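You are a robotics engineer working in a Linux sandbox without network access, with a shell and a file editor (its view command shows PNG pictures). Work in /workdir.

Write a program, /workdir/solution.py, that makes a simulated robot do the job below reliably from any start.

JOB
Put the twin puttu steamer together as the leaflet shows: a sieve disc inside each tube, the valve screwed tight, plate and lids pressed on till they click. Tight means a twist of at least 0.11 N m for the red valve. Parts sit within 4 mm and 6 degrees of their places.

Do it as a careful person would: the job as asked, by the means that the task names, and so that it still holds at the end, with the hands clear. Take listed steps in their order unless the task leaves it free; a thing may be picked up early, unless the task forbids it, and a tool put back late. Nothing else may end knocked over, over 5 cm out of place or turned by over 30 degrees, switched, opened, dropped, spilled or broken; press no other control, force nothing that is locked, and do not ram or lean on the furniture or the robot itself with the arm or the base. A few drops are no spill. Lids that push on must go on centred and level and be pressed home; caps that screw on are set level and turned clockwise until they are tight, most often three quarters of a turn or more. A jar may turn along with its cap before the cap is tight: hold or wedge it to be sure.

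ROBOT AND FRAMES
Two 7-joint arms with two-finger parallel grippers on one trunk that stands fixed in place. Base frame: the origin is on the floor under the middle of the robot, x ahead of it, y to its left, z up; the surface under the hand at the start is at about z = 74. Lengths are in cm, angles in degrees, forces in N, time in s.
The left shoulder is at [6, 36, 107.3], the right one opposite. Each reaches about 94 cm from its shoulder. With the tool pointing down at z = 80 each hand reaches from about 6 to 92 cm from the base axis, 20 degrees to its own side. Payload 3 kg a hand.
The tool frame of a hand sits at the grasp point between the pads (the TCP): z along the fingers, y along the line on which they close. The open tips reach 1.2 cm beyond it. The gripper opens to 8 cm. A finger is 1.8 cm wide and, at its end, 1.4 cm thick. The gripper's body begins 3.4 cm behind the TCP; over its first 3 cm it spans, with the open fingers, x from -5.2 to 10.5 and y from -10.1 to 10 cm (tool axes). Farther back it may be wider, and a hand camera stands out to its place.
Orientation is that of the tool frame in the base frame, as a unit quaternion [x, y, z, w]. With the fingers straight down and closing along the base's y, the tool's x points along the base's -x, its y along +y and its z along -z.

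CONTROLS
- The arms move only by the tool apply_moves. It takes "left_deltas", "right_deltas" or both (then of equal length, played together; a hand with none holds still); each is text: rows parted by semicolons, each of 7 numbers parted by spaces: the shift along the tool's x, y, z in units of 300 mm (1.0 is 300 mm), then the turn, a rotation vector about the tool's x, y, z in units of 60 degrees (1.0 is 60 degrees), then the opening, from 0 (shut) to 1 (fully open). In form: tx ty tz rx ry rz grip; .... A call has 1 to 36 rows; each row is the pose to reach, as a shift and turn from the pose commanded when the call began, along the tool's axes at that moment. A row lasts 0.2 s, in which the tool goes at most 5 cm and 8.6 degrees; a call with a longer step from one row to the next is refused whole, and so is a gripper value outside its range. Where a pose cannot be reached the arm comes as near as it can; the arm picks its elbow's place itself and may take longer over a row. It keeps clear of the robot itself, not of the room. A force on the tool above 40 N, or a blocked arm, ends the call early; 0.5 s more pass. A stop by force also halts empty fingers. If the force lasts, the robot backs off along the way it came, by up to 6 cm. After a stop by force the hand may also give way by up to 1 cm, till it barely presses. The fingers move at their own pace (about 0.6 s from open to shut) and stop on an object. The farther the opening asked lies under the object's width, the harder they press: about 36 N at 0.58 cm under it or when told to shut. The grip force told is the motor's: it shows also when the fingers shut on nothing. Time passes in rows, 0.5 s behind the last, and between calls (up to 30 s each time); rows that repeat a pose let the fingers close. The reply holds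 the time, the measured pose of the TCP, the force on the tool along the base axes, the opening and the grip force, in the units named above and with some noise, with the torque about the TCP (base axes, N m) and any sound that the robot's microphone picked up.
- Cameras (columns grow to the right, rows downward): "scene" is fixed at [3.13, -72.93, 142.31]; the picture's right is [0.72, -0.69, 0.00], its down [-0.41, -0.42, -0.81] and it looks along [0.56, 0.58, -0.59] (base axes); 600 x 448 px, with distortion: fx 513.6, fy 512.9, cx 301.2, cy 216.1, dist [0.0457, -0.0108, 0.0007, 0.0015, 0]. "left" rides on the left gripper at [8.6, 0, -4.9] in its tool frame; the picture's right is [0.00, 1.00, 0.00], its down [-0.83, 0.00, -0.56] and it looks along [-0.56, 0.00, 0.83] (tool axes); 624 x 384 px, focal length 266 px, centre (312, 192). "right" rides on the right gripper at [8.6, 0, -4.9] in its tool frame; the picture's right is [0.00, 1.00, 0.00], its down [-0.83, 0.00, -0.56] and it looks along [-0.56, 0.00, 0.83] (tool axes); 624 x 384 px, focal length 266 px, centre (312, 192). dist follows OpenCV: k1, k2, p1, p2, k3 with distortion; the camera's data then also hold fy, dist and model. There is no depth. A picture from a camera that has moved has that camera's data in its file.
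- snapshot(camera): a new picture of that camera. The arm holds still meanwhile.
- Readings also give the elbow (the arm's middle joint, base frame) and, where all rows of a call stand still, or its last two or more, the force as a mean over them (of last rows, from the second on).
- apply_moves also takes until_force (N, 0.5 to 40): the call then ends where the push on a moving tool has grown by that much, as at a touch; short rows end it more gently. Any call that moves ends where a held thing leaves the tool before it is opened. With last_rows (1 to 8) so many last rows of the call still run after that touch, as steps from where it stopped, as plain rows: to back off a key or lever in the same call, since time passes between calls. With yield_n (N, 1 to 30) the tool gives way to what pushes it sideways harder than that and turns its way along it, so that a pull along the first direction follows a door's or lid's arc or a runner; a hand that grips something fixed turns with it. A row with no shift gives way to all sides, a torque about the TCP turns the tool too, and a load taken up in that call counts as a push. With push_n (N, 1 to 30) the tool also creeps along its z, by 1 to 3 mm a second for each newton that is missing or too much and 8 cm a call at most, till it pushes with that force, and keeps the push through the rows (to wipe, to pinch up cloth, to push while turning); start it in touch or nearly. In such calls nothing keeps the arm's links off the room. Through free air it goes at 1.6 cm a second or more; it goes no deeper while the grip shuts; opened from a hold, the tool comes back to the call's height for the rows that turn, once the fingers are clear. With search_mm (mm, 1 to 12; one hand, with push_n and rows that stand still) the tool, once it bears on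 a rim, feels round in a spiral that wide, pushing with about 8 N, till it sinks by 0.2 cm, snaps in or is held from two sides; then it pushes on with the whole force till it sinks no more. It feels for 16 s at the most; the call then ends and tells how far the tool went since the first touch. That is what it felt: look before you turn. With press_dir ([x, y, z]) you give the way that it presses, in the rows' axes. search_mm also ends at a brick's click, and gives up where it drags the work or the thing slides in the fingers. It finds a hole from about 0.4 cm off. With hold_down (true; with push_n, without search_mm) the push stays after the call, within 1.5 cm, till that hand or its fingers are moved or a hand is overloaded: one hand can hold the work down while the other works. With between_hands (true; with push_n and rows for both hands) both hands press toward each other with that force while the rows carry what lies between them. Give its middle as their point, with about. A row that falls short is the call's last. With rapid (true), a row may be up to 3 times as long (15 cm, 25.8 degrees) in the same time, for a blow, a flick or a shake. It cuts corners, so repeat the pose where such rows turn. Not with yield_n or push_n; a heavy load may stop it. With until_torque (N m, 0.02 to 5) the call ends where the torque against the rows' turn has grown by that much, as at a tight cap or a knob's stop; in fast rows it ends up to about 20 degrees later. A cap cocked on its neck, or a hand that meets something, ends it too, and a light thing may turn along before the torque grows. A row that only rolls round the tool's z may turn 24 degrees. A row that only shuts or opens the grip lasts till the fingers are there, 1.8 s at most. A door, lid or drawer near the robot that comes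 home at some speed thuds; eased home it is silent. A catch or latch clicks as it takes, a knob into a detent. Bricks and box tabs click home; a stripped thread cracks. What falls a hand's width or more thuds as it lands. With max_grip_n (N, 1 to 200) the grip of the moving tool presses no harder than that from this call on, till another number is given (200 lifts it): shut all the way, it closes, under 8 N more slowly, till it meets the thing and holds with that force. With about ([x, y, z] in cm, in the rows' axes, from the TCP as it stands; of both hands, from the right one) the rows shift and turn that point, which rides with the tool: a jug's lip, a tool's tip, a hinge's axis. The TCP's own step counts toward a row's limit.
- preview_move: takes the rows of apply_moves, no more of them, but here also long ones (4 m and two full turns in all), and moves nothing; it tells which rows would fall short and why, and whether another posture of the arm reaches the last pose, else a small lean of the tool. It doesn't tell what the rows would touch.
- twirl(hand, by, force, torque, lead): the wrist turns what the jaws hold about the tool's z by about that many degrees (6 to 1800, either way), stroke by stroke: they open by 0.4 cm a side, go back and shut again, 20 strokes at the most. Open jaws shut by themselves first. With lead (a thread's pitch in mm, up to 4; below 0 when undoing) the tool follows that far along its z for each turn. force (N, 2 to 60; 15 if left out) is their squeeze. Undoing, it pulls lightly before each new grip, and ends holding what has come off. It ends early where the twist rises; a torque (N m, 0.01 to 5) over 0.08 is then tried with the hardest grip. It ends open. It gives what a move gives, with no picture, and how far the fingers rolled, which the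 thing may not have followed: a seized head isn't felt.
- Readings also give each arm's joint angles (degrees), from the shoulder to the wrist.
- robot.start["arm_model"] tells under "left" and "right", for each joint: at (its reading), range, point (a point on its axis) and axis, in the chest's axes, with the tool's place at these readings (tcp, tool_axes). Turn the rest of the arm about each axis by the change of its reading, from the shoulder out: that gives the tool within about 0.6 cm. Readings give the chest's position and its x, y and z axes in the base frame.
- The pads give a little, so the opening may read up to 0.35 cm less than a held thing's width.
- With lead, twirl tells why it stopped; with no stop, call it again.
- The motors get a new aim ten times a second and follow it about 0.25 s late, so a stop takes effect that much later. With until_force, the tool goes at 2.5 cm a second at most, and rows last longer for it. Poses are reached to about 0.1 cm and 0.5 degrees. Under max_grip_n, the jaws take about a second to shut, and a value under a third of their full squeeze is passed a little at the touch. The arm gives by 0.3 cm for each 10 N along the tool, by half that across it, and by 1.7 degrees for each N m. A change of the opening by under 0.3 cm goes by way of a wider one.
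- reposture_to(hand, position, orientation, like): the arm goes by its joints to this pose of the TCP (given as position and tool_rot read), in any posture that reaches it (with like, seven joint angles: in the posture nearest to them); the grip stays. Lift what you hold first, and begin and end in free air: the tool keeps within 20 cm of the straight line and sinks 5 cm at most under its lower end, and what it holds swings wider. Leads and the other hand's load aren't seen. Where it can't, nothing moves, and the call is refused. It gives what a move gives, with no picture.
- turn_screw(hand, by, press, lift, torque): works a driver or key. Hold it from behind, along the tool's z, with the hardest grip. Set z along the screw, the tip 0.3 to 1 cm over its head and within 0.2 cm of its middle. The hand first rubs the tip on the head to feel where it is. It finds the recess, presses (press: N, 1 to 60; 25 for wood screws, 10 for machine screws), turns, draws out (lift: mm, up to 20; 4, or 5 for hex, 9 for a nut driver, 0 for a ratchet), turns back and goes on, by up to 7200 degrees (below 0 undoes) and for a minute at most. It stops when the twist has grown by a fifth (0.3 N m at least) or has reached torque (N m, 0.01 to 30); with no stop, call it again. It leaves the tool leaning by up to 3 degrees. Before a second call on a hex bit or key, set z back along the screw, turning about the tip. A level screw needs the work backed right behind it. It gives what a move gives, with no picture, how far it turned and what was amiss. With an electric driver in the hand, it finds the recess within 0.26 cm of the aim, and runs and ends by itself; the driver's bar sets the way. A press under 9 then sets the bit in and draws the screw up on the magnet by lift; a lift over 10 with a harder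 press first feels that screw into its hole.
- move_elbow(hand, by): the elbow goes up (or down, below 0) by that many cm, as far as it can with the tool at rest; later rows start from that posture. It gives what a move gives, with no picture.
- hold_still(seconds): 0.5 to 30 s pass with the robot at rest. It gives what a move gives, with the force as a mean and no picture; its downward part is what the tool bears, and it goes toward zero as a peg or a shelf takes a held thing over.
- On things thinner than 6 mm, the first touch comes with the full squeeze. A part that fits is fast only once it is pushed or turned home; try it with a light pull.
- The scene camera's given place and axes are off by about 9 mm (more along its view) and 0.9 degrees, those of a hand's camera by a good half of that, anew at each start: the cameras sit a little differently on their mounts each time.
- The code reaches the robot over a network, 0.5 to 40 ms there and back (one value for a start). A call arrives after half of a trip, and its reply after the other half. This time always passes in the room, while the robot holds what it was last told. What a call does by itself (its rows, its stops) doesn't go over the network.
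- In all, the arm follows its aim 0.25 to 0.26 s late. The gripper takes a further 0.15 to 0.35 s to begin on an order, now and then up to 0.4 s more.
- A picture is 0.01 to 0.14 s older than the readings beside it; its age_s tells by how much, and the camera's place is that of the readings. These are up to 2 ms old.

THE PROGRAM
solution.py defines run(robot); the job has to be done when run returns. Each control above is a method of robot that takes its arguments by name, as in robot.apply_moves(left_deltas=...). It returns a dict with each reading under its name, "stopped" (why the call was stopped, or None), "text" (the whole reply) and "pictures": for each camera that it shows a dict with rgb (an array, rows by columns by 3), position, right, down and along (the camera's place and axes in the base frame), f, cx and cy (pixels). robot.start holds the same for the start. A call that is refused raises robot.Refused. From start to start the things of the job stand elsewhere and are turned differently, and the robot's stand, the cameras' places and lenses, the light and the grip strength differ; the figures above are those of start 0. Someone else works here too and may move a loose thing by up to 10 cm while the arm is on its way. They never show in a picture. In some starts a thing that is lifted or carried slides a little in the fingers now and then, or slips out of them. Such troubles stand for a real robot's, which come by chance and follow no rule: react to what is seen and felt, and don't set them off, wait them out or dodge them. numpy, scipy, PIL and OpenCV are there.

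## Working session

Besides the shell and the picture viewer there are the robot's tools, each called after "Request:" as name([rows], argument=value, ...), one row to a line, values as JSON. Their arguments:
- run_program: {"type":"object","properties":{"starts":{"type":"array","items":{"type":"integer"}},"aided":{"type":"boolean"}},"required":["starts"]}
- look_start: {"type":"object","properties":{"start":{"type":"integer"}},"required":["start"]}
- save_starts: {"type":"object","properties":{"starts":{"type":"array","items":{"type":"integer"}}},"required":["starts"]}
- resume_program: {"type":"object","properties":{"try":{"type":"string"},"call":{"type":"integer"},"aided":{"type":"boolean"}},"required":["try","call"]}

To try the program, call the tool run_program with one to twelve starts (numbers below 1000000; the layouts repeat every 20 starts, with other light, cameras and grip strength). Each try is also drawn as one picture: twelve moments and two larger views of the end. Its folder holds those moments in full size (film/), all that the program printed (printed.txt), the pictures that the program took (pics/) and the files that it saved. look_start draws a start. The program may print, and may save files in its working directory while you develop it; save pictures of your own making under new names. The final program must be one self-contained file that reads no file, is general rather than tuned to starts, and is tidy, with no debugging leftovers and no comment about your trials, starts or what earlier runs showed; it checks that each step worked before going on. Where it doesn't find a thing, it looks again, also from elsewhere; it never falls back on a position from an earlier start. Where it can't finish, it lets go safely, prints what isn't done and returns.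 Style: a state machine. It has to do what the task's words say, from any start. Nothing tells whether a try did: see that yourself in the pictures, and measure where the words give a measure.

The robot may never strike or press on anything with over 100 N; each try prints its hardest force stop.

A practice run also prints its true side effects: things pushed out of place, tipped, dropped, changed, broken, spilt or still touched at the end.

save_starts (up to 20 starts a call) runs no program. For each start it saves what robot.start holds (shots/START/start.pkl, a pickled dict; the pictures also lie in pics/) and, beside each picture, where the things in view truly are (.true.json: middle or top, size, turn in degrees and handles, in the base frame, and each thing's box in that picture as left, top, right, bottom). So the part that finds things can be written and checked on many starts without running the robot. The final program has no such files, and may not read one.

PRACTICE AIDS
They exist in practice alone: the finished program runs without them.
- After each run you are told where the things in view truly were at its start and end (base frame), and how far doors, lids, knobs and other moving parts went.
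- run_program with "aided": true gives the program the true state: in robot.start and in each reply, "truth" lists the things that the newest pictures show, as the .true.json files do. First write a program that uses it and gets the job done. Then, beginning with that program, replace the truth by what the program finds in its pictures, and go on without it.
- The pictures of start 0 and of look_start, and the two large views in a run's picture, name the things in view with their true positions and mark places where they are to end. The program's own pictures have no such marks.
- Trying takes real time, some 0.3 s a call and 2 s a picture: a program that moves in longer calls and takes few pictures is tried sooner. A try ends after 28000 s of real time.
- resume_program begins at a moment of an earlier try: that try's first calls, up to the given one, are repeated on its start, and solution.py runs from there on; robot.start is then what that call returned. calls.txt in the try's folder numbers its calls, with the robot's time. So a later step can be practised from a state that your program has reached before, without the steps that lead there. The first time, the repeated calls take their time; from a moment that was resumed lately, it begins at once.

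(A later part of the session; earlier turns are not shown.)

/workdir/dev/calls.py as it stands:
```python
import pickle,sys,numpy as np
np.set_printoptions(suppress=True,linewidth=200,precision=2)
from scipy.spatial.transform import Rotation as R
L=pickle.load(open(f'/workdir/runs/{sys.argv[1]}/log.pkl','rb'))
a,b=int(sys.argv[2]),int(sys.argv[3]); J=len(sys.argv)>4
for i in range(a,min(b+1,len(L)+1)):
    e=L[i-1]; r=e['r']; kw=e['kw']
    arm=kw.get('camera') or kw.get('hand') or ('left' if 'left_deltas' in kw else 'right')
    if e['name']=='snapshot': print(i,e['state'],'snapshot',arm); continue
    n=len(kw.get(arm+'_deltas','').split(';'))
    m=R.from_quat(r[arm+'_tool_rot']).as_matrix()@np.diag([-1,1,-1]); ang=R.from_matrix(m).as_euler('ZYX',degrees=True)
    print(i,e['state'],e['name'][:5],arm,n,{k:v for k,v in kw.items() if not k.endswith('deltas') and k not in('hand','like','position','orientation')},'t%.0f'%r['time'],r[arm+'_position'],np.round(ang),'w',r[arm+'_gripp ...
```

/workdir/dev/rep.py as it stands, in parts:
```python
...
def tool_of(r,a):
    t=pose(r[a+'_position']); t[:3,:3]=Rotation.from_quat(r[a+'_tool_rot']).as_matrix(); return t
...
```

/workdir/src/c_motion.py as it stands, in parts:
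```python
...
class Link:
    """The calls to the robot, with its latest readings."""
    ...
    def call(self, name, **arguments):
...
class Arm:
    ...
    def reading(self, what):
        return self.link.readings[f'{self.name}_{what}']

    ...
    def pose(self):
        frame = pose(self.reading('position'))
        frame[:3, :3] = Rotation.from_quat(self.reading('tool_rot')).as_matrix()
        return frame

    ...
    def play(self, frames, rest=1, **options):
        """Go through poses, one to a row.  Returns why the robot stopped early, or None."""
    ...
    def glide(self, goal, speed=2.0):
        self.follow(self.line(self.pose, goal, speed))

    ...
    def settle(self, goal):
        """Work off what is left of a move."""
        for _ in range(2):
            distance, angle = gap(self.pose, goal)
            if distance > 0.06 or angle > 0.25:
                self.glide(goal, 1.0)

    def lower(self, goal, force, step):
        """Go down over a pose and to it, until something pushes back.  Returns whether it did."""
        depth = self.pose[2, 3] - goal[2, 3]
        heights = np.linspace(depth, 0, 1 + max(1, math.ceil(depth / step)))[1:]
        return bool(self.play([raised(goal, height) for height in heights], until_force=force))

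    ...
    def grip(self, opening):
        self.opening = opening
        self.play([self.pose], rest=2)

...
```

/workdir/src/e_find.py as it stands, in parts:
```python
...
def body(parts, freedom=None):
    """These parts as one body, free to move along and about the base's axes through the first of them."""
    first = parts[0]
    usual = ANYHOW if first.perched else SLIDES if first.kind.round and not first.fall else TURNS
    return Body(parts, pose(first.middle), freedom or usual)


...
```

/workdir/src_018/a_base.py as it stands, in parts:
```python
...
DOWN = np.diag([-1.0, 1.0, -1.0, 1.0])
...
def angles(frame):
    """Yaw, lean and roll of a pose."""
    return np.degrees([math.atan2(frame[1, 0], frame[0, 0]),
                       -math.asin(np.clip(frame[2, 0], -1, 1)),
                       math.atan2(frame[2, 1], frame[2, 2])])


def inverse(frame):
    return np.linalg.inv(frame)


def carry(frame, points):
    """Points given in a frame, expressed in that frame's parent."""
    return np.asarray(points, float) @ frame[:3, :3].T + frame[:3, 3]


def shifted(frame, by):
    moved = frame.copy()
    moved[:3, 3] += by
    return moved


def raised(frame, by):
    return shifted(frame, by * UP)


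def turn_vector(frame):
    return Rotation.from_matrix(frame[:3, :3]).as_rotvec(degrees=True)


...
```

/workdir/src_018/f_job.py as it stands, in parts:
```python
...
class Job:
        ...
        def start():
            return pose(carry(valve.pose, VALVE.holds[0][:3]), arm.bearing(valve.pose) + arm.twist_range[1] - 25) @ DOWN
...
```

```bash
cd /workdir; python3 dev/calls.py 019_start56 256 266 j | cut -c1-420; echo;  python3 dev/calls.py 019_start57 51 62 j | cut -c1-420; grep -n "" runs/019_start57/out.txt | sed -n '/\[72 /,/\[101 /p' | cut -c1-150; grep -n "" runs/019_start58/out.txt | sed -n '/\[71 /,/\[100 /p' | cut -c1-150
```

```text
256 approach apply right 14 {} t547 [38.01, 1.57, 94.87] [45.  0.  0.] w 8.03 F [0.3, -0.4, 0.5] T [-0.01, 0.01, -0.01]   ([62.5, 1.2, -13.0, 137.0, 0.6, 42.2, 3.8], [11.75, -29.14, 138.75])
257 approach snapshot right
258 approach apply right 6 {} t548 [37.91, 1.52, 89.37] [45. -0.  0.] w 8.03 F [1.0, -1.0, -0.1] T [0.0, -0.02, -0.01]   ([61.8, 7.7, -12.0, 139.0, 3.2, 33.2, 2.5], [13.14, -26.2, 137.58])
259 approach snapshot right
260 grasp apply right 2 {} t550 [38.01, 1.68, 88.51] [45.  0. -0.] w 8.03 F [-0.4, -0.6, -0.1] T [0.01, 0.0, 0.0]   ([66.3, 9.4, -16.2, 138.5, 4.5, 32.6, 1.3], [13.44, -25.04, 137.18])
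261 grasp apply right 8 {'until_force': 4.0} t552 [37.87, 1.67, 85.76] [45. -0.  0.] w 8.03 F [0.2, 0.3, 0.8] T [-0.03, -0.02, 0.0]   ([65.3, 13.1, -14.8, 138.9, 7.3, 28.3, -0.3], [14.36, -23.2, 136.28])
262 grasp apply right 2 {} t552 [37.89, 1.66, 85.88] [45.  0. -0.] w 8.03 F [-0.3, 0.5, 0.3] T [-0.01, -0.04, 0.01]   ([65.5, 13.1, -15.0, 138.7, 6.5, 28.9, 0.0], [14.07, -23.44, 136.37])
263 grasp apply right 2 {} t554 [38.01, 1.58, 85.79] [45. -0. -0.] w 8.03 F [-0.4, -0.1, 0.2] T [0.01, -0.01, -0.01]   ([65.4, 13.2, -15.0, 138.7, 6.6, 28.7, -0.3], [14.22, -23.19, 136.15])
264 grasp apply right 3 {} t555 [38.0, 1.59, 85.89] [45.  0. -0.] w 5.15 F [-0.5, 0.1, -0.2] T [0.13, 0.0, -0.01]  stopped in row 1 (right hand): the force on the tool passed its limit at 40 N (the readings are from after the stop); the commanded pose is now the measured one ([65.3, 13.1, -15.0, 138.5, 6.8, 29.2, -0.1], [14.43, -23.09, 136.37])
265 grasp snapshot right
266 bring apply right 35 {} t563 [67.99, -6.09, 103.56] [13.  0.  0.] w 5.15 F [-0.2, 0.2, -1.2] T [-0.02, -0.01, -0.02]   ([46.1, 28.9, -25.6, 86.3, 13.0, 68.0, 5.0], [23.83, -22.67, 131.41])

51 approach apply right 18 {} t129 [42.1, -45.94, 105.98] [-0.  0. -0.] w 2.81 F [-0.8, -0.9, -0.8] T [0.0, -0.02, -0.03]   ([-38.0, -32.1, 21.3, 149.8, 12.6, 61.3, -25.8], [-0.4, -27.3, 138.07])
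52 approach apply left 20 {} t134 [39.02, 15.89, 86.23] [63. 12. -0.] w 7.99 F [-0.3, -0.7, 0.7] T [-0.01, 0.01, 0.01]   ([-11.7, -1.7, 42.8, 157.6, 30.9, 25.7, 66.3], [11.63, 31.63, 139.14])
53 approach snapshot left
54 approach apply left 6 {} t135 [38.63, 16.0, 80.6] [64. 12.  0.] w 7.99 F [-0.1, -0.2, -0.8] T [0.01, -0.03, 0.0]   ([-9.1, 12.2, 38.0, 157.8, 20.8, 13.1, 71.7], [19.65, 33.24, 136.76])
55 approach snapshot left
56 grasp apply left 2 {} t136 [38.82, 15.96, 79.99] [64. 12.  0.] w 7.99 F [0.0, -0.1, -0.1] T [0.0, -0.02, 0.0]   ([-7.9, 13.8, 36.5, 157.3, 19.2, 12.0, 72.6], [20.45, 33.04, 136.08])
57 grasp apply left 9 {'until_force': 4.0} t139 [38.9, 15.87, 77.06] [63. 12. -0.] w 7.99 F [0.9, -0.1, 0.1] T [0.0, 0.01, 0.0]   ([-2.7, 20.3, 30.2, 155.9, 15.0, 6.8, 74.4], [23.51, 32.79, 134.46])
58 grasp apply left 2 {} t140 [38.9, 15.86, 77.18] [63. 12. -0.] w 7.99 F [0.6, -0.3, 0.5] T [0.02, -0.04, 0.0]   ([-2.8, 20.0, 30.4, 156.0, 15.1, 6.9, 74.3], [23.7, 32.34, 134.53])
59 grasp apply left 2 {} t141 [38.83, 15.95, 77.16] [64. 12.  0.] w 7.99 F [0.4, -0.2, -0.1] T [-0.01, -0.01, 0.03]   ([-4.0, 20.2, 31.3, 156.0, 15.8, 7.1, 74.0], [23.9, 33.04, 134.56])
60 grasp apply left 3 {} t142 [38.75, 16.01, 77.13] [64. 13.  0.] w 6.04 F [0.5, 0.0, -0.7] T [-0.05, 0.04, -0.02]  stopped in row 1 (left hand): the force on the tool passed its limit at 40 N (the readings are from after the stop); the commanded pose is now the measured one ([-4.6, 20.3, 31.9, 156.2, 15.9, 7.0, 73.4], [23.51, 33.15, 134.42])
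61 grasp snapshot left
62 bring apply left 27 {} t148 [45.4, -0.66, 88.94] [-105.   13.    0.] w 6.04 F [-1.0, 1.1, -1.5] T [0.06, 0.02, 0.0]   ([-1.1, 25.0, 48.2, 122.8, -38.0, 53.4, -33.0], [24.19, 30.24, 133.52])
45:[72 164s]    locate ['plate'] 1 score 0.78 [-0.03  0.02 -0.03] turn 0.1 
46:[72 164s]    home plate True [-0.03  0.02 -0.03] tilt 0.1
47:[72 164s]    locate ['plate'] 1 score 0.78 [-0.01  0.04 -0.  ] turn 0.0 
48:[72 164s] == valve left 0 cost 0.1 [-0. -0. -0.] [-57.  -0.  -0.]
49:[74 171s]    locate ['valve'] 1 score 0.68 [-0.04  0.09  0.  ] turn 0.0 
50:[76 173s]    locate ['valve'] 1 score 0.66 [-0.02 -0.02  0.  ] turn 0.0 
51:[82 180s]    locate ['valve'] 1 score 0.47 [ 0.02 -0.03  0.  ] turn 0.0 
52:[85 189s]       true held red valve [-0.07 -0.02 -0.02] 0
53:[85 189s]    hold valve was 0.53
54:[85 189s]    locate ['pot', 'gasket'] 3 score 0.71 [-0.02 -0.   -0.  ] turn 0.1 
55:[85 189s]    locate ['plate'] 1 score 0.73 [ 0.01  0.   -0.03] turn 0.2 
56:[87 191s]       true held red valve [-0.02 -0.02  0.02] 0
57:[87 191s]    hold valve was 0.55
58:[87 191s]    locate ['pot', 'gasket'] 3 score 0.68 [ 0.  0. -0.] turn 0.7 
59:[87 191s]    locate ['plate'] 1 score 0.71 [ 0.02 -0.   -0.04] turn 0.7 
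60:[89 195s]    seat valve True off [0.04 0.01 0.85] [0.3, 0.4, -0.4]
61:[91 196s]       true held red valve [-0.05 -0.03  0.03] 1
62:[91 196s]    hold valve was 0.55
63:[91 196s]    locate ['pot', 'gasket'] 3 score 0.70 [ 0.01 -0.01  0.  ] turn 0.0 
64:[91 196s]    locate ['plate'] 1 score 0.70 [-0.02  0.01  0.03] turn 0.0 
65:[93 200s]    seat valve True off [ 0.11 -0.12  0.86] [-1.2, 0.6, 0.9]
66:[95 201s]       true held red valve [ 0.    0.01 -0.  ] 1
67:[95 201s]    hold valve was 0.54
68:[95 201s]    locate ['pot', 'gasket'] 3 score 0.70 [ 0.02 -0.02 -0.  ] turn 0.1 
69:[95 201s]    locate ['plate'] 1 score 0.70 [ 0. -0. -0.] turn 0.1 
70:[97 205s]    seat valve True off [0.07 0.11 0.87] [-0.3, -0.9, -0.1]
71:[99 206s]       true held red valve [ 0.01 -0.   -0.04] 1
72:[99 206s]    hold valve was 0.54
73:[99 206s]    locate ['pot', 'gasket'] 3 score 0.70 [0.   0.02 0.  ] turn 0.0 
74:[99 206s]    locate ['plate'] 1 score 0.70 [-0.  0.  0.] turn 0.0 
75:[101 210s]    seat valve True off [-0.06  0.07  0.72] [-0.8, -0.4, -0.3]
44:[71 164s]    locate ['plate'] 1 score 0.79 [ 0.06 -0.02 -0.02] turn 0.3 
45:[71 164s]    home plate True [ 0.06 -0.02 -0.02] tilt 0.2
46:[71 164s]    locate ['plate'] 1 score 0.79 [ 0.05 -0.01 -0.  ] turn 0.3 
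47:[71 164s] == valve left 0 cost 0.0 [-0. -0. -0.] [-53.   0.  -0.]
48:[73 170s]    locate ['valve'] 1 score 0.68 [-0.07  0.09 -0.  ] turn 0.0 
49:[75 172s]    locate ['valve'] 1 score 0.64 [-0.08  0.    0.  ] turn 0.0 
50:[81 178s]    locate ['valve'] 1 score 0.39 [0.06 0.04 0.  ] turn 0.0 
51:[84 188s]       true held red valve [-0.03  0.01 -0.04] 0
52:[84 188s]    hold valve was 0.52
53:[84 188s]    locate ['pot', 'gasket'] 3 score 0.75 [ 0.    0.03 -0.  ] turn 0.0 
54:[84 188s]    locate ['plate'] 1 score 0.79 [ 0.06 -0.03 -0.08] turn 0.0 
55:[86 190s]       true held red valve [-0.04  0.   -0.04] 0
56:[86 190s]    hold valve was 0.48
57:[86 190s]       SLID score 0.54 [ 0.09  0.06 -0.01] [-0.7 -0.4  0. ]
58:[86 190s]    locate ['pot', 'gasket'] 3 score 0.65 [ 0.03  0.03 -0.  ] turn 0.2 
59:[86 190s]    locate ['plate'] 1 score 0.66 [ 0.01 -0.   -0.01] turn 0.0 
60:[88 193s]    seat valve True off [ 0.06 -0.07  0.92] [-0.3, -0.3, -0.1]
61:[90 195s]       true held red valve [-0.14 -0.04 -0.02] 1
62:[90 195s]    hold valve was 0.54
63:[90 195s]    locate ['pot', 'gasket'] 3 score 0.64 [-0.   -0.02  0.  ] turn 0.1 
64:[90 195s]    locate ['plate'] 1 score 0.66 [-0. -0.  0.] turn 0.0 
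65:[92 198s]    seat valve True off [0.07 0.02 0.94] [-0.1, 0.1, 0.3]
66:[94 199s]       true held red valve [-0.2  -0.02  0.01] 1
67:[94 199s]    hold valve was 0.53
68:[94 199s]    locate ['pot', 'gasket'] 3 score 0.64 [0.02 0.01 0.  ] turn 0.0 
69:[94 199s]    locate ['plate'] 1 score 0.66 [-0.01  0.    0.02] turn 0.1 
70:[96 203s]    seat valve True off [ 0.03 -0.13  0.92] [0.0, -0.8, 0.7]
71:[98 204s]       true held red valve [-0.11  0.04  0.05] 1
72:[98 204s]    hold valve was 0.51
73:[98 204s]       SLID score 0.56 [-0.04 -0.   -0.02] [0.6 0.5 0. ]
74:[98 204s]    locate ['pot', 'gasket'] 3 score 0.65 [ 0. -0.  0.] turn 0.1 
75:[98 204s]    locate ['plate'] 1 score 0.67 [-0.02  0.    0.02] turn 0.1 
76:[100 208s]    seat valve True off [-0.02  0.14  0.86] [0.0, -0.9, 0.3]
```

```bash
cd /workdir; cat mk.sh; cat > dev/exp.sh <<'E'
#!/bin/sh
# dev/exp.sh body.py : sources + a body that redefines run, + dev wrapper
cd /workdir; ./mk.sh src/a_base.py src/b_world.py src/c_motion.py src/d_plan.py src/e_edges.py src/e_find.py src/f_job.py $1 src/z_dev.py; python3 -c "import solution"
E
chmod +x dev/exp.sh
python3 - <<'E'
import pickle
d=pickle.load(open('/workdir/shots/17/start.pkl','rb'))
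open('/workdir/dev/x_model.py','w').write('MODEL=%r\n'%{'arm_model':d['arm_model'],'chest position':d['chest position']})
E
cat dev/x_model.py > dev/x1.py; cat >> dev/x1.py <<'E'
def run(robot):
    link=Link(robot); link.readings.update(MODEL); arm=Arm(link,'left'); arm.opening=0
    P=arm.pose; print('start',P[:3,3], angles(P@DOWN)); P=pose(P[:3,3],angles(P@DOWN)[0])@DOWN
    for y in np.arange(-.21,.22,.07):
        for x in np.arange(-.28,.15,.07):
            G=shifted(P,(x,y,0)); arm.glide(raised(G,.1)); arm.settle(G); a=arm.pose
            t=arm.lower(raised(G,-.9),2.5,.1); b=arm.pose
            print('probe %.2f %.2f'%(x,y),np.round(a[:3,3]-P[:3,3],2),np.round(b[:3,3]-P[:3,3],2),t,'IN' if not t else '')
            arm.glide(raised(arm.pose,P[2,3]+.1-arm.pose[2,3]))
    print(link.call('snapshot',camera='left')['truth'])
E
dev/exp.sh dev/x1.py; sed -n 85,92p runs/019_start57/calls.txt | cut -c1-150; python3 dev/calls.py 019_start57 84 93 j| cut -c1-300
```

```text
#!/bin/bash
cd /workdir; cat "$@" > solution.py
85 189.1 s snapshot
86 191.1 s apply_moves
87 191.2 s snapshot
88 192.6 s apply_moves
89 194.8 s apply_moves
90 196.1 s apply_moves
91 196.1 s snapshot
92 197.5 s apply_moves
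84 bring apply left 2 {} t189 [39.76, -4.7, 91.3] [-56.   0.   0.] w 2.39 F [1.3, 0.7, -0.4] T [-0.02, -0.03, -0.02]   ([-1.1, 16.6, 51.3, 130.5, -20.0, 40.8, 8.1], [19.95, 29.86, 136.21])
85 bring snapshot left
86 seat apply left 5 {} t191 [39.58, -4.64, 88.34] [-57.  -0.   0.] w 2.39 F [0.5, 0.7, 0.2] T [0.01, -0.01, -0.01]   ([1.8, 20.4, 47.6, 131.2, -25.3, 37.1, 10.8], [21.72, 29.38, 135.02])
87 seat snapshot left
88 seat apply left 2 {} t193 [39.57, -4.67, 87.77] [-57.   0.  -0.] w 2.39 F [-0.4, 0.3, -0.5] T [-0.03, -0.01, 0.0]   ([2.6, 21.4, 46.8, 130.8, -26.1, 37.3, 11.4], [22.4, 29.12, 134.25])
89 seat apply left 20 {'until_force': 2.5} t195 [39.65, -4.59, 87.2] [-57.   0.  -0.] w 2.36 F [0.3, 0.4, -0.4] T [0.02, -0.01, 0.03]  stopped in row 8 (left hand): the force on the tool changed by as much as was asked; the commanded pose now lies on the row's line, as far along as the tool got ([3.
90 seat apply left 4 {} t196 [39.57, -4.51, 88.25] [-57.  -0.   0.] w 2.36 F [0.3, 0.1, -0.2] T [0.01, -0.03, 0.02]   ([1.9, 20.3, 47.4, 131.5, -25.1, 36.9, 10.9], [21.88, 29.63, 134.76])
91 seat snapshot left
92 seat apply left 2 {} t198 [39.71, -4.52, 87.79] [-57.   0.   0.] w 2.36 F [0.5, 0.6, -0.8] T [-0.03, -0.03, 0.0]   ([2.5, 21.2, 46.6, 131.0, -25.8, 37.0, 11.3], [22.35, 29.49, 134.51])
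93 seat apply left 20 {'until_force': 2.5} t200 [39.71, -4.72, 87.24] [-57.   0.  -0.] w 2.36 F [-1.2, 0.6, 0.9] T [-0.02, -0.02, -0.01]  stopped in row 8 (left hand): the force on the tool changed by as much as was asked; the commanded pose now lies on the row's line, as far along as the tool got (
```

Request:
resume_program(try="019_start57", call=88, aided=true)

```text
start 57: the program ran to its end; ended at 467 s after 237 calls; force stops 0; side effects: pt valve is still touched; picture: runs/020_start57/film.png
truly, at the start (base frame, cm): puttu pot middle [45.3, -5.8, 78.7], turned 79.0 degrees; orange gasket middle [75.0, -23.5, 74.8], turned -86.0 degrees; sieve disc middle [63.1, -9.6, 75.8], turned -72.0 degrees; puttu tube middle [50.2, -27.7, 80.7], turned -146.0 degrees; sieve disc middle [70.6, 16.7, 75.8], turned 81.0 degrees; puttu tube middle [72.8, 0.7, 80.7], turned -62.0 degrees; socket plate middle [39.2, 19.8, 75.8], turned 84.0 degrees; red valve middle [71.7, 30.8, 75.3], turned -73.0 degrees; tube lid middle [54.0, -43.8, 75.5], turned -104.0 degrees; tube lid middle [68.7, -39.2, 75.5], turned 178.0 degrees
truly, at the end (base frame, cm): puttu pot middle [45.4, -5.8, 78.7], turned 79.0 degrees; orange gasket middle [45.4, -5.8, 83.0], turned -49.0 degrees; sieve disc middle [63.1, -9.6, 75.8], turned -72.0 degrees; puttu tube middle [50.2, -27.7, 80.7], turned -146.0 degrees; sieve disc middle [70.6, 16.7, 75.8], turned 81.0 degrees; puttu tube middle [72.8, 0.7, 80.7], turned -62.0 degrees; socket plate middle [45.4, -5.8, 84.4], turned -102.0 degrees; red valve middle [39.9, -4.3, 87.2], turned -126.0 degrees; tube lid middle [54.0, -43.8, 75.5], turned -104.0 degrees; tube lid middle [68.7, -39.2, 75.5], turned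 178.0 degrees
```

```bash
cd /workdir; cat runs/020_start57/out.txt | cut -c1-140 | grep -v "true held"; ls runs/020_start57/pics
```

```text
[0 0s] start [39.73 -4.62 87.77] [-57.38664914   0.2921123   -0.42120862]
[4 198s] probe -0.28 -0.21 [-0.29 -0.11  0.09] [-0.25 -0.34 -0.48] True 
[9 203s] probe -0.21 -0.21 [-0.11 -0.19 -0.02] [-0.27 -0.16 -0.48] True 
[14 209s] probe -0.14 -0.21 [-0.1  -0.2  -0.04] [-0.07 -0.08 -0.83] False IN
[19 216s] probe -0.07 -0.21 [-0.02 -0.22  0.02] [-0.13 -0.14 -0.5 ] True 
[24 221s] probe 0.00 -0.21 [-0.07 -0.3   0.07] [ 0.13 -0.17 -0.52] True 
[28 226s] probe 0.07 -0.21 [ 0.07 -0.17 -0.02] [ 0.12 -0.23 -0.5 ] True 
[33 232s] probe 0.14 -0.21 [ 0.12 -0.16  0.02] [ 0.21 -0.25 -0.5 ] True 
[38 237s] probe -0.28 -0.14 [-0.33 -0.16  0.  ] [-0.25 -0.03 -0.48] True 
[43 243s] probe -0.21 -0.14 [-0.19 -0.1   0.01] [-0.17 -0.17 -0.47] True 
[48 248s] probe -0.14 -0.14 [-0.17 -0.12 -0.03] [-0.14 -0.21 -0.48] True 
[53 254s] probe -0.07 -0.14 [-0.03 -0.09  0.08] [-0.07 -0.16 -0.55] True 
[58 260s] probe 0.00 -0.14 [-0.01 -0.12 -0.04] [-0.05 -0.14 -0.79] False IN
[63 267s] probe 0.07 -0.14 [ 0.1  -0.12 -0.04] [ 0.03 -0.24 -0.93] False IN
[68 273s] probe 0.14 -0.14 [ 0.18 -0.09  0.01] [ 0.06 -0.15 -0.6 ] True 
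[72 277s] probe -0.28 -0.07 [-0.25 -0.08 -0.01] [-0.3  -0.06 -0.48] True 
[76 282s] probe -0.21 -0.07 [-0.24 -0.1  -0.02] [-0.15 -0.05 -0.49] True 
[81 288s] probe -0.14 -0.07 [-0.18 -0.13  0.07] [-0.15  0.02 -0.48] True 
[86 293s] probe -0.07 -0.07 [-0.06 -0.1  -0.01] [-0.09  0.01 -0.49] True 
[91 299s] probe 0.00 -0.07 [-0.07 -0.03 -0.05] [ 0.04 -0.11 -0.81] False IN
[94 304s] probe 0.07 -0.07 [ 0.06 -0.1   0.04] [ 0.02 -0.09 -0.61] True 
[99 310s] probe 0.14 -0.07 [ 0.12 -0.1   0.02] [ 0.2  -0.1  -0.51] True 
[104 315s] probe -0.28 0.00 [-0.23  0.02 -0.02] [-0.35 -0.09 -0.47] True 
[109 321s] probe -0.21 0.00 [-0.27  0.    0.07] [-0.17  0.   -0.5 ] True 
[114 326s] probe -0.14 0.00 [-0.08 -0.01 -0.04] [-0.14  0.08 -0.48] True 
[119 333s] probe -0.07 0.00 [-0.04 -0.01  0.01] [-0.01 -0.08 -0.61] True 
[124 339s] probe 0.00 0.00 [ 0.01  0.07 -0.06] [-0.04 -0.05 -0.85] True 
[129 345s] probe 0.07 0.00 [ 0.03 -0.05 -0.02] [ 0.05 -0.04 -0.55] True 
[134 351s] probe 0.14 0.00 [ 0.16 -0.04 -0.05] [ 0.17 -0.03 -0.5 ] True 
[139 356s] probe -0.28 0.07 [-0.31  0.01 -0.09] [-0.29  0.   -0.49] True 
[144 362s] probe -0.21 0.07 [-0.23  0.05  0.02] [-0.16  0.12 -0.48] True 
[149 367s] probe -0.14 0.07 [-0.11  0.02  0.02] [-0.1   0.13 -0.48] True 
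[154 374s] probe -0.07 0.07 [-0.08  0.14  0.  ] [-0.04 -0.03 -0.56] True 
[159 380s] probe 0.00 0.07 [0.02 0.17 0.04] [ 0.02 -0.03 -0.55] True 
[163 384s] probe 0.07 0.07 [ 0.05  0.07 -0.01] [ 0.11  0.1  -0.48] True 
[168 390s] probe 0.14 0.07 [ 0.12  0.14 -0.05] [ 0.16  0.03 -0.49] True 
[173 395s] probe -0.28 0.14 [-0.31  0.04 -0.01] [-0.21  0.23 -0.48] True 
[178 401s] probe -0.21 0.14 [-0.2   0.12 -0.01] [-0.23  0.05 -0.51] True 
[183 406s] probe -0.14 0.14 [-0.13  0.25 -0.04] [-0.19  0.05 -0.49] True 
[188 412s] probe -0.07 0.14 [-0.05  0.18  0.  ] [-0.03  0.19 -0.49] True 
[191 416s] probe 0.00 0.14 [0.02 0.13 0.04] [-0.08  0.04 -0.51] True 
[196 422s] probe 0.07 0.14 [ 0.13  0.22 -0.03] [-0.07  0.06 -0.48] True 
[201 427s] probe 0.14 0.14 [0.15 0.17 0.03] [ 0.13  0.1  -0.49] True 
[206 433s] probe -0.28 0.21 [-0.28  0.2  -0.01] [-0.25  0.21 -0.48] True 
[211 439s] probe -0.21 0.21 [-0.21  0.11  0.  ] [-0.27  0.21 -0.49] True 
[216 444s] probe -0.14 0.21 [-0.07  0.23 -0.01] [-0.25  0.19 -0.5 ] True 
[220 449s] probe -0.07 0.21 [-0.02  0.21  0.  ] [-0.05  0.22 -0.49] True 
[225 454s] probe 0.00 0.21 [ 0.07  0.32 -0.05] [-0.01  0.17 -0.49] True 
[230 460s] probe 0.07 0.21 [0.03 0.17 0.12] [ 0.08  0.18 -0.49] True 
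[235 466s] probe 0.14 0.21 [ 0.19  0.25 -0.04] [ 0.17  0.27 -0.5 ] True 
[237 466s] [{'name': 'puttu pot', 'centre': [45.4, -5.8, 78.7], 'size': [24.4, 18.0, 9.5], 'yaw': 79.0, 'tilt': 0, 'foot_top_z': [74.0, 83.5
[237 466s] END wall 439
361_left.json
361_left.png
```

```bash
cd /workdir; cat dev/x_model.py > dev/x1.py; cat >> dev/x1.py <<'E'
def run(robot):
    link=Link(robot); link.readings.update(MODEL); arm=Arm(link,'left'); arm.opening=0
    P=arm.pose; P=pose((39.73,-4.73,87.77),angles(P@DOWN)[0])@DOWN
    def spiral(R,pitch,n):
        s=np.sqrt(np.linspace(0,1,n+1)[1:]); return [R*k*np.array([math.cos(2*math.pi*k*R/pitch),math.sin(2*math.pi*k*R/pitch),0]) for k in s]
    for name,opt,dz in (('push',dict(push_n=3),0),('push+until',dict(push_n=3,until_force=4),0),('spring',dict(until_force=5),-.12),('push+yield',dict(push_n=3,yield_n=3),0)):
        for x,y in ((.15,0),(0,.2),(-.2,-.1),(.1,-.12)):
            G=shifted(P,(x,y,0)); arm.glide(G)
            t=arm.lower(raised(G,-.9),2.5,.1); b=arm.pose
            if not t: print('in at once')
            else:
                G=raised(G,b[2,3]-G[2,3]+dz)
                try: s=arm.play([shifted(G,p) for p in spiral(.3,.1,35)],**opt)
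                except Mishap as m: print(m); break
                c=arm.pose; F=arm.reading('contact_force')
                t=arm.lower(raised(c,P[2,3]-1.6-c[2,3]),2.5,.1)
                print(name,x,y,np.round(b[:3,3]-P[:3,3],2),np.round(c[:3,3]-P[:3,3],2),F,'then',np.round(arm.pose[:3,3]-P[:3,3],2),np.round(angles(c@DOWN),1),s and s[:90])
            arm.glide(raised(arm.pose,P[2,3]+.1-arm.pose[2,3]))
        T=link.call('snapshot',camera='left')['truth']; print([(t['name'],t['centre'],t['yaw'],t['tilt']) for t in T if t['name'] in('puttu pot','red valve','socket plate')],arm.pose[:3,3])
E
dev/exp.sh dev/x1.py
```

```text
(no output)
```

Request:
resume_program(try="019_start57", call=88, aided=true)

```text
start 57: the program ran to its end; ended at 347 s after 84 calls; force stops 0; side effects: pt valve is still touched; picture: runs/021_start57/film.png
truly, at the start (base frame, cm): puttu pot middle [45.3, -5.8, 78.7], turned 79.0 degrees; orange gasket middle [75.0, -23.5, 74.8], turned -86.0 degrees; sieve disc middle [63.1, -9.6, 75.8], turned -72.0 degrees; puttu tube middle [50.2, -27.7, 80.7], turned -146.0 degrees; sieve disc middle [70.6, 16.7, 75.8], turned 81.0 degrees; puttu tube middle [72.8, 0.7, 80.7], turned -62.0 degrees; socket plate middle [39.2, 19.8, 75.8], turned 84.0 degrees; red valve middle [71.7, 30.8, 75.3], turned -73.0 degrees; tube lid middle [54.0, -43.8, 75.5], turned -104.0 degrees; tube lid middle [68.7, -39.2, 75.5], turned 178.0 degrees
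truly, at the end (base frame, cm): puttu pot middle [45.6, -5.6, 78.7], turned 79.0 degrees; orange gasket middle [45.6, -5.5, 83.0], turned -48.0 degrees; sieve disc middle [63.1, -9.6, 75.8], turned -72.0 degrees; puttu tube middle [50.2, -27.7, 80.7], turned -146.0 degrees; sieve disc middle [70.6, 16.7, 75.8], turned 81.0 degrees; puttu tube middle [72.8, 0.7, 80.7], turned -62.0 degrees; socket plate middle [45.6, -5.6, 84.4], turned -101.0 degrees; red valve middle [40.0, -4.8, 87.1], turned -125.0 degrees; tube lid middle [54.0, -43.8, 75.5], turned -104.0 degrees; tube lid middle [68.7, -39.2, 75.5], turned 178.0 degrees
```

```bash
cd /workdir; cat runs/021_start57/out.txt | cut -c1-300 | grep -v "true held"
```

```text
[4 205s] push 0.15 0 [ 0.21 -0.03 -0.49] [ 0.42 -0.05 -1.29] [-2.6, -1.4, 1.8] then [ 0.44 -0.01 -1.27] [-57.5   0.   -0.4] None
[9 218s] push 0 0.2 [ 0.07  0.2  -0.49] [ 0.31  0.14 -0.54] [1.3, -0.2, 1.3] then [ 0.32  0.14 -1.02] [-57.5   0.2  -0.3] None
[14 231s] push -0.2 -0.1 [-0.12 -0.17 -0.49] [ 0.04 -0.18 -0.5 ] [-1.1, -1.1, 2.9] then [ 0.04 -0.17 -0.49] [-57.   -0.1   0.2] None
[19 244s] push 0.1 -0.12 [ 0.14 -0.07 -0.49] [ 0.41 -0.13 -0.49] [-0.9, -1.6, 2.8] then [ 0.41 -0.11 -0.48] [-57.5   0.1  -0.2] None
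[21 245s] [('puttu pot', [45.7, -5.7, 78.7], 79.0, 0), ('socket plate', [45.7, -5.7, 84.4], -102.0, 0), ('red valve', [40.1, -4.8, 87.2], -126.0, 1)] [40.15 -4.83 87.81]
[25 250s] push+until 0.15 0 [ 0.1  -0.06 -0.49] [ 0.13 -0.04 -0.49] [-0.7, -0.2, -0.2] then [ 0.13 -0.04 -0.49] [-57.5   0.1  -0.2] stopped in row 3 (left hand): the force on the tool changed by as much as was asked; the c
[30 256s] push+until 0 0.2 [-0.02  0.23 -0.51] [-0.03  0.23 -0.51] [1.4, -1.5, 0.4] then [-0.02  0.23 -0.51] [-57.5  -0.    0. ] stopped in row 2 (left hand): the force on the tool changed by as much as was asked; the c
[35 262s] push+until -0.2 -0.1 [-0.08 -0.14 -0.49] [-0.23 -0.14 -0.47] [-1.1, 0.2, 0.8] then [-0.23 -0.14 -0.47] [-57.5  -0.1   0.2] stopped in row 3 (left hand): the force on the tool changed by as much as was asked; the c
[40 268s] push+until 0.1 -0.12 [ 0.11 -0.04 -0.48] [ 0.1  -0.11 -0.47] [0.1, -0.5, 0.6] then [ 0.09 -0.11 -0.47] [-57.   -0.2   0.1] stopped in row 3 (left hand): the force on the tool changed by as much as was asked; the c
[42 269s] [('puttu pot', [45.8, -5.7, 78.7], 79.0, 0), ('socket plate', [45.8, -5.7, 84.4], -102.0, 0), ('red valve', [39.8, -4.8, 87.2], -125.0, 0)] [39.81 -4.84 87.83]
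[46 274s] spring 0.15 0 [ 0.2  -0.06 -0.5 ] [ 0.16 -0.1  -0.5 ] [-0.4, 0.0, 3.4] then [ 0.17 -0.09 -0.5 ] [-57.4  -0.1  -0.1] stopped in row 5 (left hand): the force on the tool changed by as much as was asked; the c
[51 282s] spring 0 0.2 [ 0.09  0.25 -0.48] [-0.17  0.13 -0.49] [-0.4, 1.3, 2.7] then [-0.19  0.09 -0.49] [-57.4  -0.1  -0.1] stopped in row 12 (left hand): the force on the tool changed by as much as was asked; the 
[56 288s] spring -0.2 -0.1 [-0.18 -0.09 -0.49] [-0.18 -0.05 -0.5 ] [-1.4, -0.7, 4.1] then [-0.17 -0.04 -0.49] [-57.4  -0.3   0.2] stopped in row 6 (left hand): the force on the tool changed by as much as was asked; the c
[61 296s] spring 0.1 -0.12 [ 0.17 -0.22 -0.49] [-0.05 -0.01 -0.5 ] [0.3, 1.7, 2.9] then [-0.07  0.   -0.5 ] [-57.2  -0.2  -0. ] stopped in row 10 (left hand): the force on the tool changed by as much as was asked; the 
[63 296s] [('puttu pot', [45.8, -5.7, 78.7], 79.0, 0), ('socket plate', [45.8, -5.7, 84.4], -102.0, 0), ('red valve', [39.5, -4.7, 87.3], -125.0, 0)] [39.58 -4.78 87.94]
[67 308s] push+yield 0.15 0 [ 0.17  0.07 -0.49] [ 0.41  0.02 -0.47] [0.5, -1.2, 2.4] then [ 0.4   0.04 -0.46] [-57.2   0.2   0.1] None
[72 321s] push+yield 0 0.2 [-0.05  0.16 -0.5 ] [ 0.27  0.21 -0.91] [-0.2, -1.1, 0.7] then [ 0.3   0.23 -1.27] [-57.7  -0.2  -0.1] None
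[77 334s] push+yield -0.2 -0.1 [-0.2  -0.16 -0.46] [ 0.14 -0.14 -0.49] [-0.8, -1.3, 2.5] then [ 0.14 -0.12 -0.49] [-57.4  -0.2   0.3] None
[82 346s] push+yield 0.1 -0.12 [ 0.17 -0.13 -0.5 ] [ 0.39 -0.22 -0.48] [-0.9, -1.1, 2.7] then [ 0.42 -0.18 -0.48] [-57.2  -0.1   0.2] None
[84 347s] [('puttu pot', [45.6, -5.6, 78.7], 79.0, 0), ('socket plate', [45.6, -5.6, 84.4], -101.0, 0), ('red valve', [40.0, -4.8, 87.1], -125.0, 0)] [40.09 -4.85 87.77]
[84 347s] END wall 240
```

```bash
cd /workdir; cat dev/x_model.py > dev/x1.py; cat >> dev/x1.py <<'E'
def run(robot):
    link=Link(robot); link.readings.update(MODEL); arm=Arm(link,'left'); arm.opening=0
    P=arm.pose; P=pose((39.73,-4.73,87.77),angles(P@DOWN)[0])@DOWN
    rng=np.random.default_rng(0)
    for k in range(16):
        force=(2,3)[k%2]
        G=shifted(P,carry(pose(yaw=rng.uniform(0,360)),(rng.uniform(.12,.28),0,0))); arm.glide(G)
        t=arm.lower(raised(G,-1.5),2.5,.1); b=arm.pose; t0=link.readings['time']
        if b[2,3]<P[2,3]-.9: print('in at once')
        else:
            for radius in (0.09,0.17,0.25,0.33):
                mid=raised(G,arm.pose[2,3]-G[2,3])
                ring=[shifted(mid,carry(pose(yaw=y),(radius,0,0))) for y in np.linspace(0,360,round(90*radius)+2)]
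                arm.play(ring+[mid],rest=2,push_n=force)
                c=arm.pose
                if c[2,3]<b[2,3]-.2: break
            F=arm.reading('contact_force')
            t=arm.lower(raised(c,P[2,3]-1.6-c[2,3]),2.5,.1)
            print(force,np.round(G[:3,3]-P[:3,3],2),'r',radius,np.round(b[:3,3]-P[:3,3],2),np.round(c[:3,3]-P[:3,3],2),F,'then',np.round(arm.pose[:3,3]-P[:3,3],2),'%.0fs'%(link.readings['time']-t0))
        if arm.pose[2,3]<P[2,3]-.9: P[:2,3]=arm.pose[:2,3]
        arm.glide(raised(arm.pose,P[2,3]+.1-arm.pose[2,3]))
    T=link.call('snapshot',camera='left')['truth']; print([(t['name'],t['centre'],t['yaw'],t['tilt']) for t in T if t['name'] in('puttu pot','red valve','socket plate')],arm.pose[:3,3])
E
dev/exp.sh dev/x1.py
```

```text
(no output)
```

Request:
resume_program(try="019_start57", call=88, aided=true)

```text
start 57: the program ran to its end; ended at 374 s after 88 calls; force stops 0; side effects: pt valve is still touched; picture: runs/022_start57/film.png
truly, at the start (base frame, cm): puttu pot middle [45.3, -5.8, 78.7], turned 79.0 degrees; orange gasket middle [75.0, -23.5, 74.8], turned -86.0 degrees; sieve disc middle [63.1, -9.6, 75.8], turned -72.0 degrees; puttu tube middle [50.2, -27.7, 80.7], turned -146.0 degrees; sieve disc middle [70.6, 16.7, 75.8], turned 81.0 degrees; puttu tube middle [72.8, 0.7, 80.7], turned -62.0 degrees; socket plate middle [39.2, 19.8, 75.8], turned 84.0 degrees; red valve middle [71.7, 30.8, 75.3], turned -73.0 degrees; tube lid middle [54.0, -43.8, 75.5], turned -104.0 degrees; tube lid middle [68.7, -39.2, 75.5], turned 178.0 degrees
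truly, at the end (base frame, cm): puttu pot middle [44.9, -5.2, 78.7], turned 99.0 degrees; orange gasket middle [44.8, -5.2, 83.0], turned -28.0 degrees; sieve disc middle [63.1, -9.6, 75.8], turned -72.0 degrees; puttu tube middle [50.2, -27.7, 80.7], turned -146.0 degrees; sieve disc middle [70.6, 16.7, 75.8], turned 81.0 degrees; puttu tube middle [72.8, 0.7, 80.7], turned -62.0 degrees; socket plate middle [44.9, -5.2, 84.4], turned -81.0 degrees; red valve middle [39.3, -6.1, 87.2], turned -125.0 degrees; tube lid middle [54.0, -43.8, 75.5], turned -104.0 degrees; tube lid middle [68.7, -39.2, 75.5], turned 178.0 degrees
```

```bash
cd /workdir; cat runs/022_start57/out.txt | cut -c1-300 | grep -v "true held"
```

```text
[4 200s] 2 [-0.11 -0.12  0.  ] r 0.09 [-0.04 -0.12 -0.5 ] [-0.1  -0.07 -1.28] [-2.5, 0.5, -1.9] then [-0.09 -0.05 -1.28] 4s
[10 213s] 3 [0.12 0.03 0.  ] r 0.17 [ 0.15  0.05 -0.47] [ 0.07  0.03 -1.04] [-0.7, 0.2, -0.5] then [ 0.02  0.08 -1.29] 9s
[16 226s] 2 [ 0.1  -0.25  0.  ] r 0.17 [ 0.21 -0.31 -0.51] [ 0.16 -0.22 -1.14] [0.1, 0.0, -0.3] then [ 0.09 -0.25 -1.3 ] 9s
[19 232s] in at once
[25 245s] 2 [-0.26 -0.07  0.  ] r 0.17 [-0.29 -0.05 -0.47] [-0.25 -0.04 -1.3 ] [-0.1, 2.6, 2.9] then [-0.26 -0.05 -1.3 ] 8s
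[30 253s] 3 [ 0.05 -0.11  0.  ] r 0.09 [ 0.08 -0.01 -0.47] [ 0.04 -0.18 -1.03] [0.1, 1.2, -0.1] then [ 0.06 -0.14 -1.28] 4s
[36 266s] 2 [ 0.08 -0.1   0.  ] r 0.17 [ 0.1  -0.14 -0.48] [ 0.15 -0.06 -1.04] [0.5, 0.2, -0.4] then [ 0.09 -0.14 -1.26] 9s
[42 279s] 3 [-0.02 -0.15  0.  ] r 0.17 [ 0.01 -0.15 -0.48] [-0.03 -0.21 -1.27] [-0.4, -0.1, 4.9] then [-0.03 -0.2  -1.26] 9s
[48 292s] 2 [ 0.13 -0.16  0.  ] r 0.17 [ 0.16 -0.22 -0.48] [ 0.16 -0.2  -1.13] [0.9, 0.2, 0.4] then [ 0.06 -0.15 -1.26] 9s
[51 298s] in at once
[57 311s] 2 [0.14 0.02 0.  ] r 0.17 [ 0.17 -0.06 -0.5 ] [ 0.11  0.04 -1.08] [-0.3, 0.3, -0.3] then [ 0.02 -0.02 -1.27] 9s
[63 324s] 3 [-0.11 -0.2   0.  ] r 0.17 [-0.03 -0.2  -0.48] [-0.06 -0.2  -1.28] [0.8, -1.6, 2.3] then [-0.06 -0.2  -1.28] 9s
[68 332s] 2 [-0.14 -0.12  0.  ] r 0.09 [-0.07 -0.15 -0.47] [-0.1  -0.12 -1.  ] [0.5, -0.7, -0.4] then [-0.15 -0.14 -1.27] 4s
[75 351s] 3 [ 0.28 -0.    0.  ] r 0.25 [ 0.35  0.05 -0.49] [ 0.38 -0.08 -1.29] [1.2, -0.2, 4.0] then [ 0.35 -0.05 -1.29] 15s
[80 360s] 2 [-0.09 -0.21  0.  ] r 0.09 [-0.1  -0.16 -0.49] [-0.16 -0.18 -1.02] [-0.5, 0.2, -0.2] then [-0.19 -0.19 -1.27] 5s
[86 373s] 3 [-0.07 -0.17  0.  ] r 0.17 [-0.08 -0.13 -0.5 ] [-0.03 -0.27 -1.28] [1.0, -2.2, 2.7] then [-0.04 -0.26 -1.28] 8s
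[88 374s] [('puttu pot', [44.9, -5.2, 78.7], 99.0, 0), ('socket plate', [44.9, -5.2, 84.4], -81.0, 0), ('red valve', [39.3, -6.1, 87.2], -125.0, 0)] [39.3  -6.21 87.86]
[88 374s] END wall 362
```

```bash
cd /workdir; cat dev/x_model.py > dev/x1.py; cat >> dev/x1.py <<'E'
def run(robot):
    link=Link(robot); link.readings.update(MODEL); arm=Arm(link,'right'); arm.opening=8
    P=arm.pose; P=pose(P[:3,3],angles(P@DOWN)[0])@DOWN
    for g in (200,15,7):
        o=[]
        for k in range(14):
            arm.glide(P@pose((0,(.1,-.15,.25,-.05)[k%4],0))); t0=link.readings['time']; arm.opening=0
            s=arm.play([arm.pose],rest=2,max_grip_n=g); t1=link.readings['time']; w=arm.width; f=arm.reading('gripper_force')
            s2=arm.play([arm.pose],rest=1,max_grip_n=200) if g<200 else None
            o.append('%s%s %.1f w%.2f f%.0f>%.0f %.1f'%('STOP' if s else '','STOP2' if s2 else '',t1-t0,w,f,arm.reading('gripper_force'),link.readings['time']-t1))
            arm.grip(8)
        print(g,o)
    arm.opening=0
    print(link.call('apply_moves',right_deltas='0 0 0 0 0 0 1; 0 0 0 0 0 0 1',push_n=2,press_dir=[0.2,0,0.98])['text'])
E
dev/exp.sh dev/x1.py
```

```text
(no output)
```

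Request:
resume_program(try="019_start56", call=263, aided=true)

```text
start 56: the program ran to its end; ended at 863 s after 155 calls; force stops 0; side effects: none; picture: runs/023_start56/film.png
truly, at the start (base frame, cm): puttu pot middle [64.1, -6.1, 78.7], turned 0.0 degrees; orange gasket middle [73.1, -27.2, 74.8], turned -90.0 degrees; sieve disc middle [71.1, 16.1, 75.8], turned 117.0 degrees; puttu tube middle [37.9, 1.7, 80.7], turned 17.0 degrees; sieve disc middle [36.0, 38.9, 75.8], turned -174.0 degrees; puttu tube middle [54.9, -23.9, 80.7], turned -152.0 degrees; socket plate middle [51.4, 17.9, 75.8], turned 21.0 degrees; red valve middle [71.3, 31.6, 75.3], turned 136.0 degrees; tube lid middle [58.5, -33.4, 75.5], turned 4.0 degrees; tube lid middle [44.6, -31.7, 75.5], turned -180.0 degrees
truly, at the end (base frame, cm): puttu pot middle [64.1, -6.0, 78.7], turned -2.0 degrees; orange gasket middle [64.2, -6.1, 83.0], turned -78.0 degrees; sieve disc middle [60.3, -6.0, 85.9], turned 101.0 degrees; puttu tube middle [37.9, 1.7, 80.7], turned 17.0 degrees; sieve disc middle [68.9, -6.9, 86.7], turned 122.0 degrees; puttu tube middle [52.0, -16.2, 76.8], turned 125.0 degrees; socket plate middle [64.1, -6.0, 84.4], turned -1.0 degrees; red valve middle [64.0, -11.8, 85.5], turned 78.0 degrees; tube lid middle [58.5, -33.4, 75.5], turned 4.0 degrees; tube lid middle [44.6, -31.7, 75.5], turned -180.0 degrees
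```

```bash
cd /workdir; cat runs/023_start56/out.txt | cut -c1-900 | grep -v "true held"
```

```text
[42 606s] 200 [' 2.1 w0.00 f26>26 0.0', ' 1.7 w0.01 f23>23 0.0', ' 1.8 w0.00 f26>26 0.0', ' 1.7 w0.00 f26>26 0.0', ' 1.7 w0.03 f26>26 0.0', ' 2.4 w0.00 f26>26 0.0', ' 1.9 w0.00 f27>27 0.0', ' 1.9 w0.00 f25>25 0.0', ' 1.7 w0.00 f27>27 0.0', ' 1.9 w0.04 f25>25 0.0', ' 1.9 w0.00 f24>24 0.0', ' 1.9 w0.02 f27>27 0.0', ' 1.9 w0.00 f24>24 0.0', ' 1.9 w0.00 f24>24 0.0']
[98 729s] 15 [' 5.5 w0.00 f13>13 0.9', ' 4.9 w0.03 f0>0 0.9', ' 5.1 w0.00 f0>0 0.9', ' 4.9 w0.02 f0>0 0.9', ' 5.1 w0.01 f0>0 0.9', ' 5.0 w0.02 f0>0 0.9', ' 5.0 w0.00 f0>0 0.9', ' 4.9 w0.00 f0>0 1.0', ' 4.9 w0.01 f24>25 1.0', ' 4.9 w0.00 f0>0 1.0', ' 5.1 w0.00 f26>26 1.0', ' 5.3 w0.00 f0>0 0.9', ' 5.1 w0.02 f0>0 0.9', ' 5.1 w0.00 f14>13 0.9']
[154 862s] 7 [' 5.9 w0.00 f6>6 0.9', ' 5.9 w0.00 f7>6 0.9', ' 6.0 w0.01 f27>26 0.9', ' 6.0 w0.00 f26>26 0.9', ' 6.0 w1.58 f0>26 0.9', ' 6.0 w0.00 f6>5 0.9', ' 6.0 w0.00 f6>7 0.9', ' 5.9 w0.00 f6>7 1.0', ' 5.9 w0.01 f26>27 1.0', ' 5.9 w0.02 f4>5 0.9', ' 5.9 w0.00 f0>0 1.0', ' 5.9 w0.01 f6>7 0.9', ' 5.9 w1.31 f0>26 0.9', ' 5.9 w0.00 f20>20 0.9']
[155 864s] time: 863.5
left_position: [42.06, 45.67, 108.47]
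left_tool_rot: [0.002, 1.0, 0.003, 0.003]
left_contact_force: [-1.1, -0.3, 0.6]
left_mean force: [0.02, 0.03, 0.21]
left_torque: [0.0, -0.02, 0.02]
left_gripper_width: 2.25
left_gripper_force: 0.1
left_joint angles: [-21.3, -32.2, 5.8, 148.0, 3.2, 63.7, -18.0]
left_elbow: [-2.88, 31.62, 138.18]
right_position: [36.6, -1.4, 89.09]
right_tool_rot: [-0.431, 0.902, 0.001, 0.0]
right_contact_force: [0.2, -0.5, 0.4]
right_mean force: [0.45, -0.13, -0.21]
right_torque: [-0.04, 0.01, 0.01]
right_gripper_width: 8.01
right_gripper_force: 0.1
right_joint angles: [28.4, 4.0, 19.8, 144.8, -2.4, 31.3, -0.9]
right_elbow: [13.23, -28.86, 138.27]
right joints allow a turn about the tool's z of: [120.0, -210.0]
chest position: [-0.0, 0.0, 107.3]
chest axes: [[1.0, 0.0, 0.0], [0.0, 1.0, 0.0], [0.0, 0.0, 1.0]]
[155 864s] END wall 249
```

```bash
cd /workdir; cat > dev/t16.py <<'E'
exec(open('/workdir/dev/rep.py').read().split("if __name__")[0])
L=pickle.load(open(f'/workdir/runs/{sys.argv[1]}/log.pkl','rb')); a=sys.argv[2]; lo,hi=int(sys.argv[3]),int(sys.argv[4])
C=None
for i,e in enumerate(L,1):
    r=e['r']; kw=e['kw']
    if a+'_position' not in r: continue
    M=tool_of(r,a)
    if e['name']=='apply_moves' and a+'_deltas' in kw:
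        rows=kw[a+'_deltas'].split(';'); row=np.array(rows[-1].split(),float); S=pose(row[:3]*30); S[:3,:3]=Rotation.from_rotvec(row[3:6]*60,degrees=True).as_matrix()
        if C is None or r.get('stopped'): C=M; note='reset'
        else: C=C@S; note=''
        if lo<=i<=hi: print(i,e['state'],len(rows),'move %.2f'%np.linalg.norm(row[:3]*30),np.round(M[:3,3]-C[:3,3],2),np.round(turn_vector(M@inverse(C)),2),note)
    elif C is not None and lo<=i<=hi: print(i,'   (%s)'%e['name'][:8],np.round(M[:3,3]-C[:3,3],2))
E
python3 dev/t16.py 019_start50 right 1 50
```

```text
7 survey 11 move 25.07 [0. 0. 0.] [0. 0. 0.] reset
9 survey 10 move 22.06 [ 0.04 -0.08  0.06] [ 0.   -0.08  0.  ] 
11 survey 11 move 23.41 [-0.08 -0.03 -0.16] [ 0.   -0.15  0.  ] 
13 calibrate 16 move 33.72 [-0.11 -0.13 -0.07] [0.   0.3  0.23] 
14    (apply_mo) [-0.12 -0.12 -0.07]
16    (apply_mo) [-0.11 -0.12 -0.07]
18    (apply_mo) [-0.12 -0.12 -0.06]
20    (apply_mo) [-0.11 -0.11 -0.07]
22    (apply_mo) [-0.12 -0.12 -0.06]
23 calibrate 20 move 51.09 [-0.09 -0.15  0.06] [ 0.11  0.27 -0.  ] 
25 calibrate 17 move 7.17 [-0.02 -0.11  0.03] [-0.06 -0.   -0.13] 
27 calibrate 18 move 7.03 [0.06 0.   0.06] [-0.13 -0.1   0.03] 
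29 calibrate 16 move 13.66 [-0.02 -0.03  0.02] [-0.02 -0.05  0.26] 
31 calibrate 16 move 37.73 [-0.01 -0.09 -0.01] [-0.14 -0.05  0.15] 
32 approach 19 move 41.14 [-0.2  -0.29  0.  ] [-0.25 -0.05  0.03] 
34 approach 6 move 5.53 [-0.05 -0.1   0.03] [ 0.09 -0.04 -0.08] 
36 grasp 2 move 0.78 [-0.07 -0.11 -0.06] [-0.02  0.18 -0.2 ] 
37 grasp 8 move 2.71 [-0.07 -0.02  0.01] [-0.14  0.41 -0.31] 
38 grasp 2 move 0.11 [-0.12 -0.02  0.  ] [0.09 0.07 0.15] 
39 grasp 2 move 0.05 [-0.06 -0.04 -0.04] [-0.02  0.3   0.03] 
40 grasp 3 move 0.00 [-0.07 -0.04 -0.03] [0.09 0.41 0.03] 
42 bring 28 move 31.84 [-0.07 -0.07  0.03] [-0.08  0.28 -0.3 ] 
44 seat 5 move 3.00 [-0.02 -0.07  0.03] [ 0.   -0.05  0.18] 
46 seat 2 move 0.58 [-0.04 -0.03  0.03] [0.24 0.1  0.17] 
47 seat 7 move 0.59 [ 0.   -0.03  0.07] [0.   0.43 0.16] 
48 release 3 move 0.00 [-0.01 -0.02  0.08] [-0.17 -0.06  0.16] 
49 release 7 move 6.00 [-0.04 -0.04  0.05] [-0.17 -0.06  0.16] 
```

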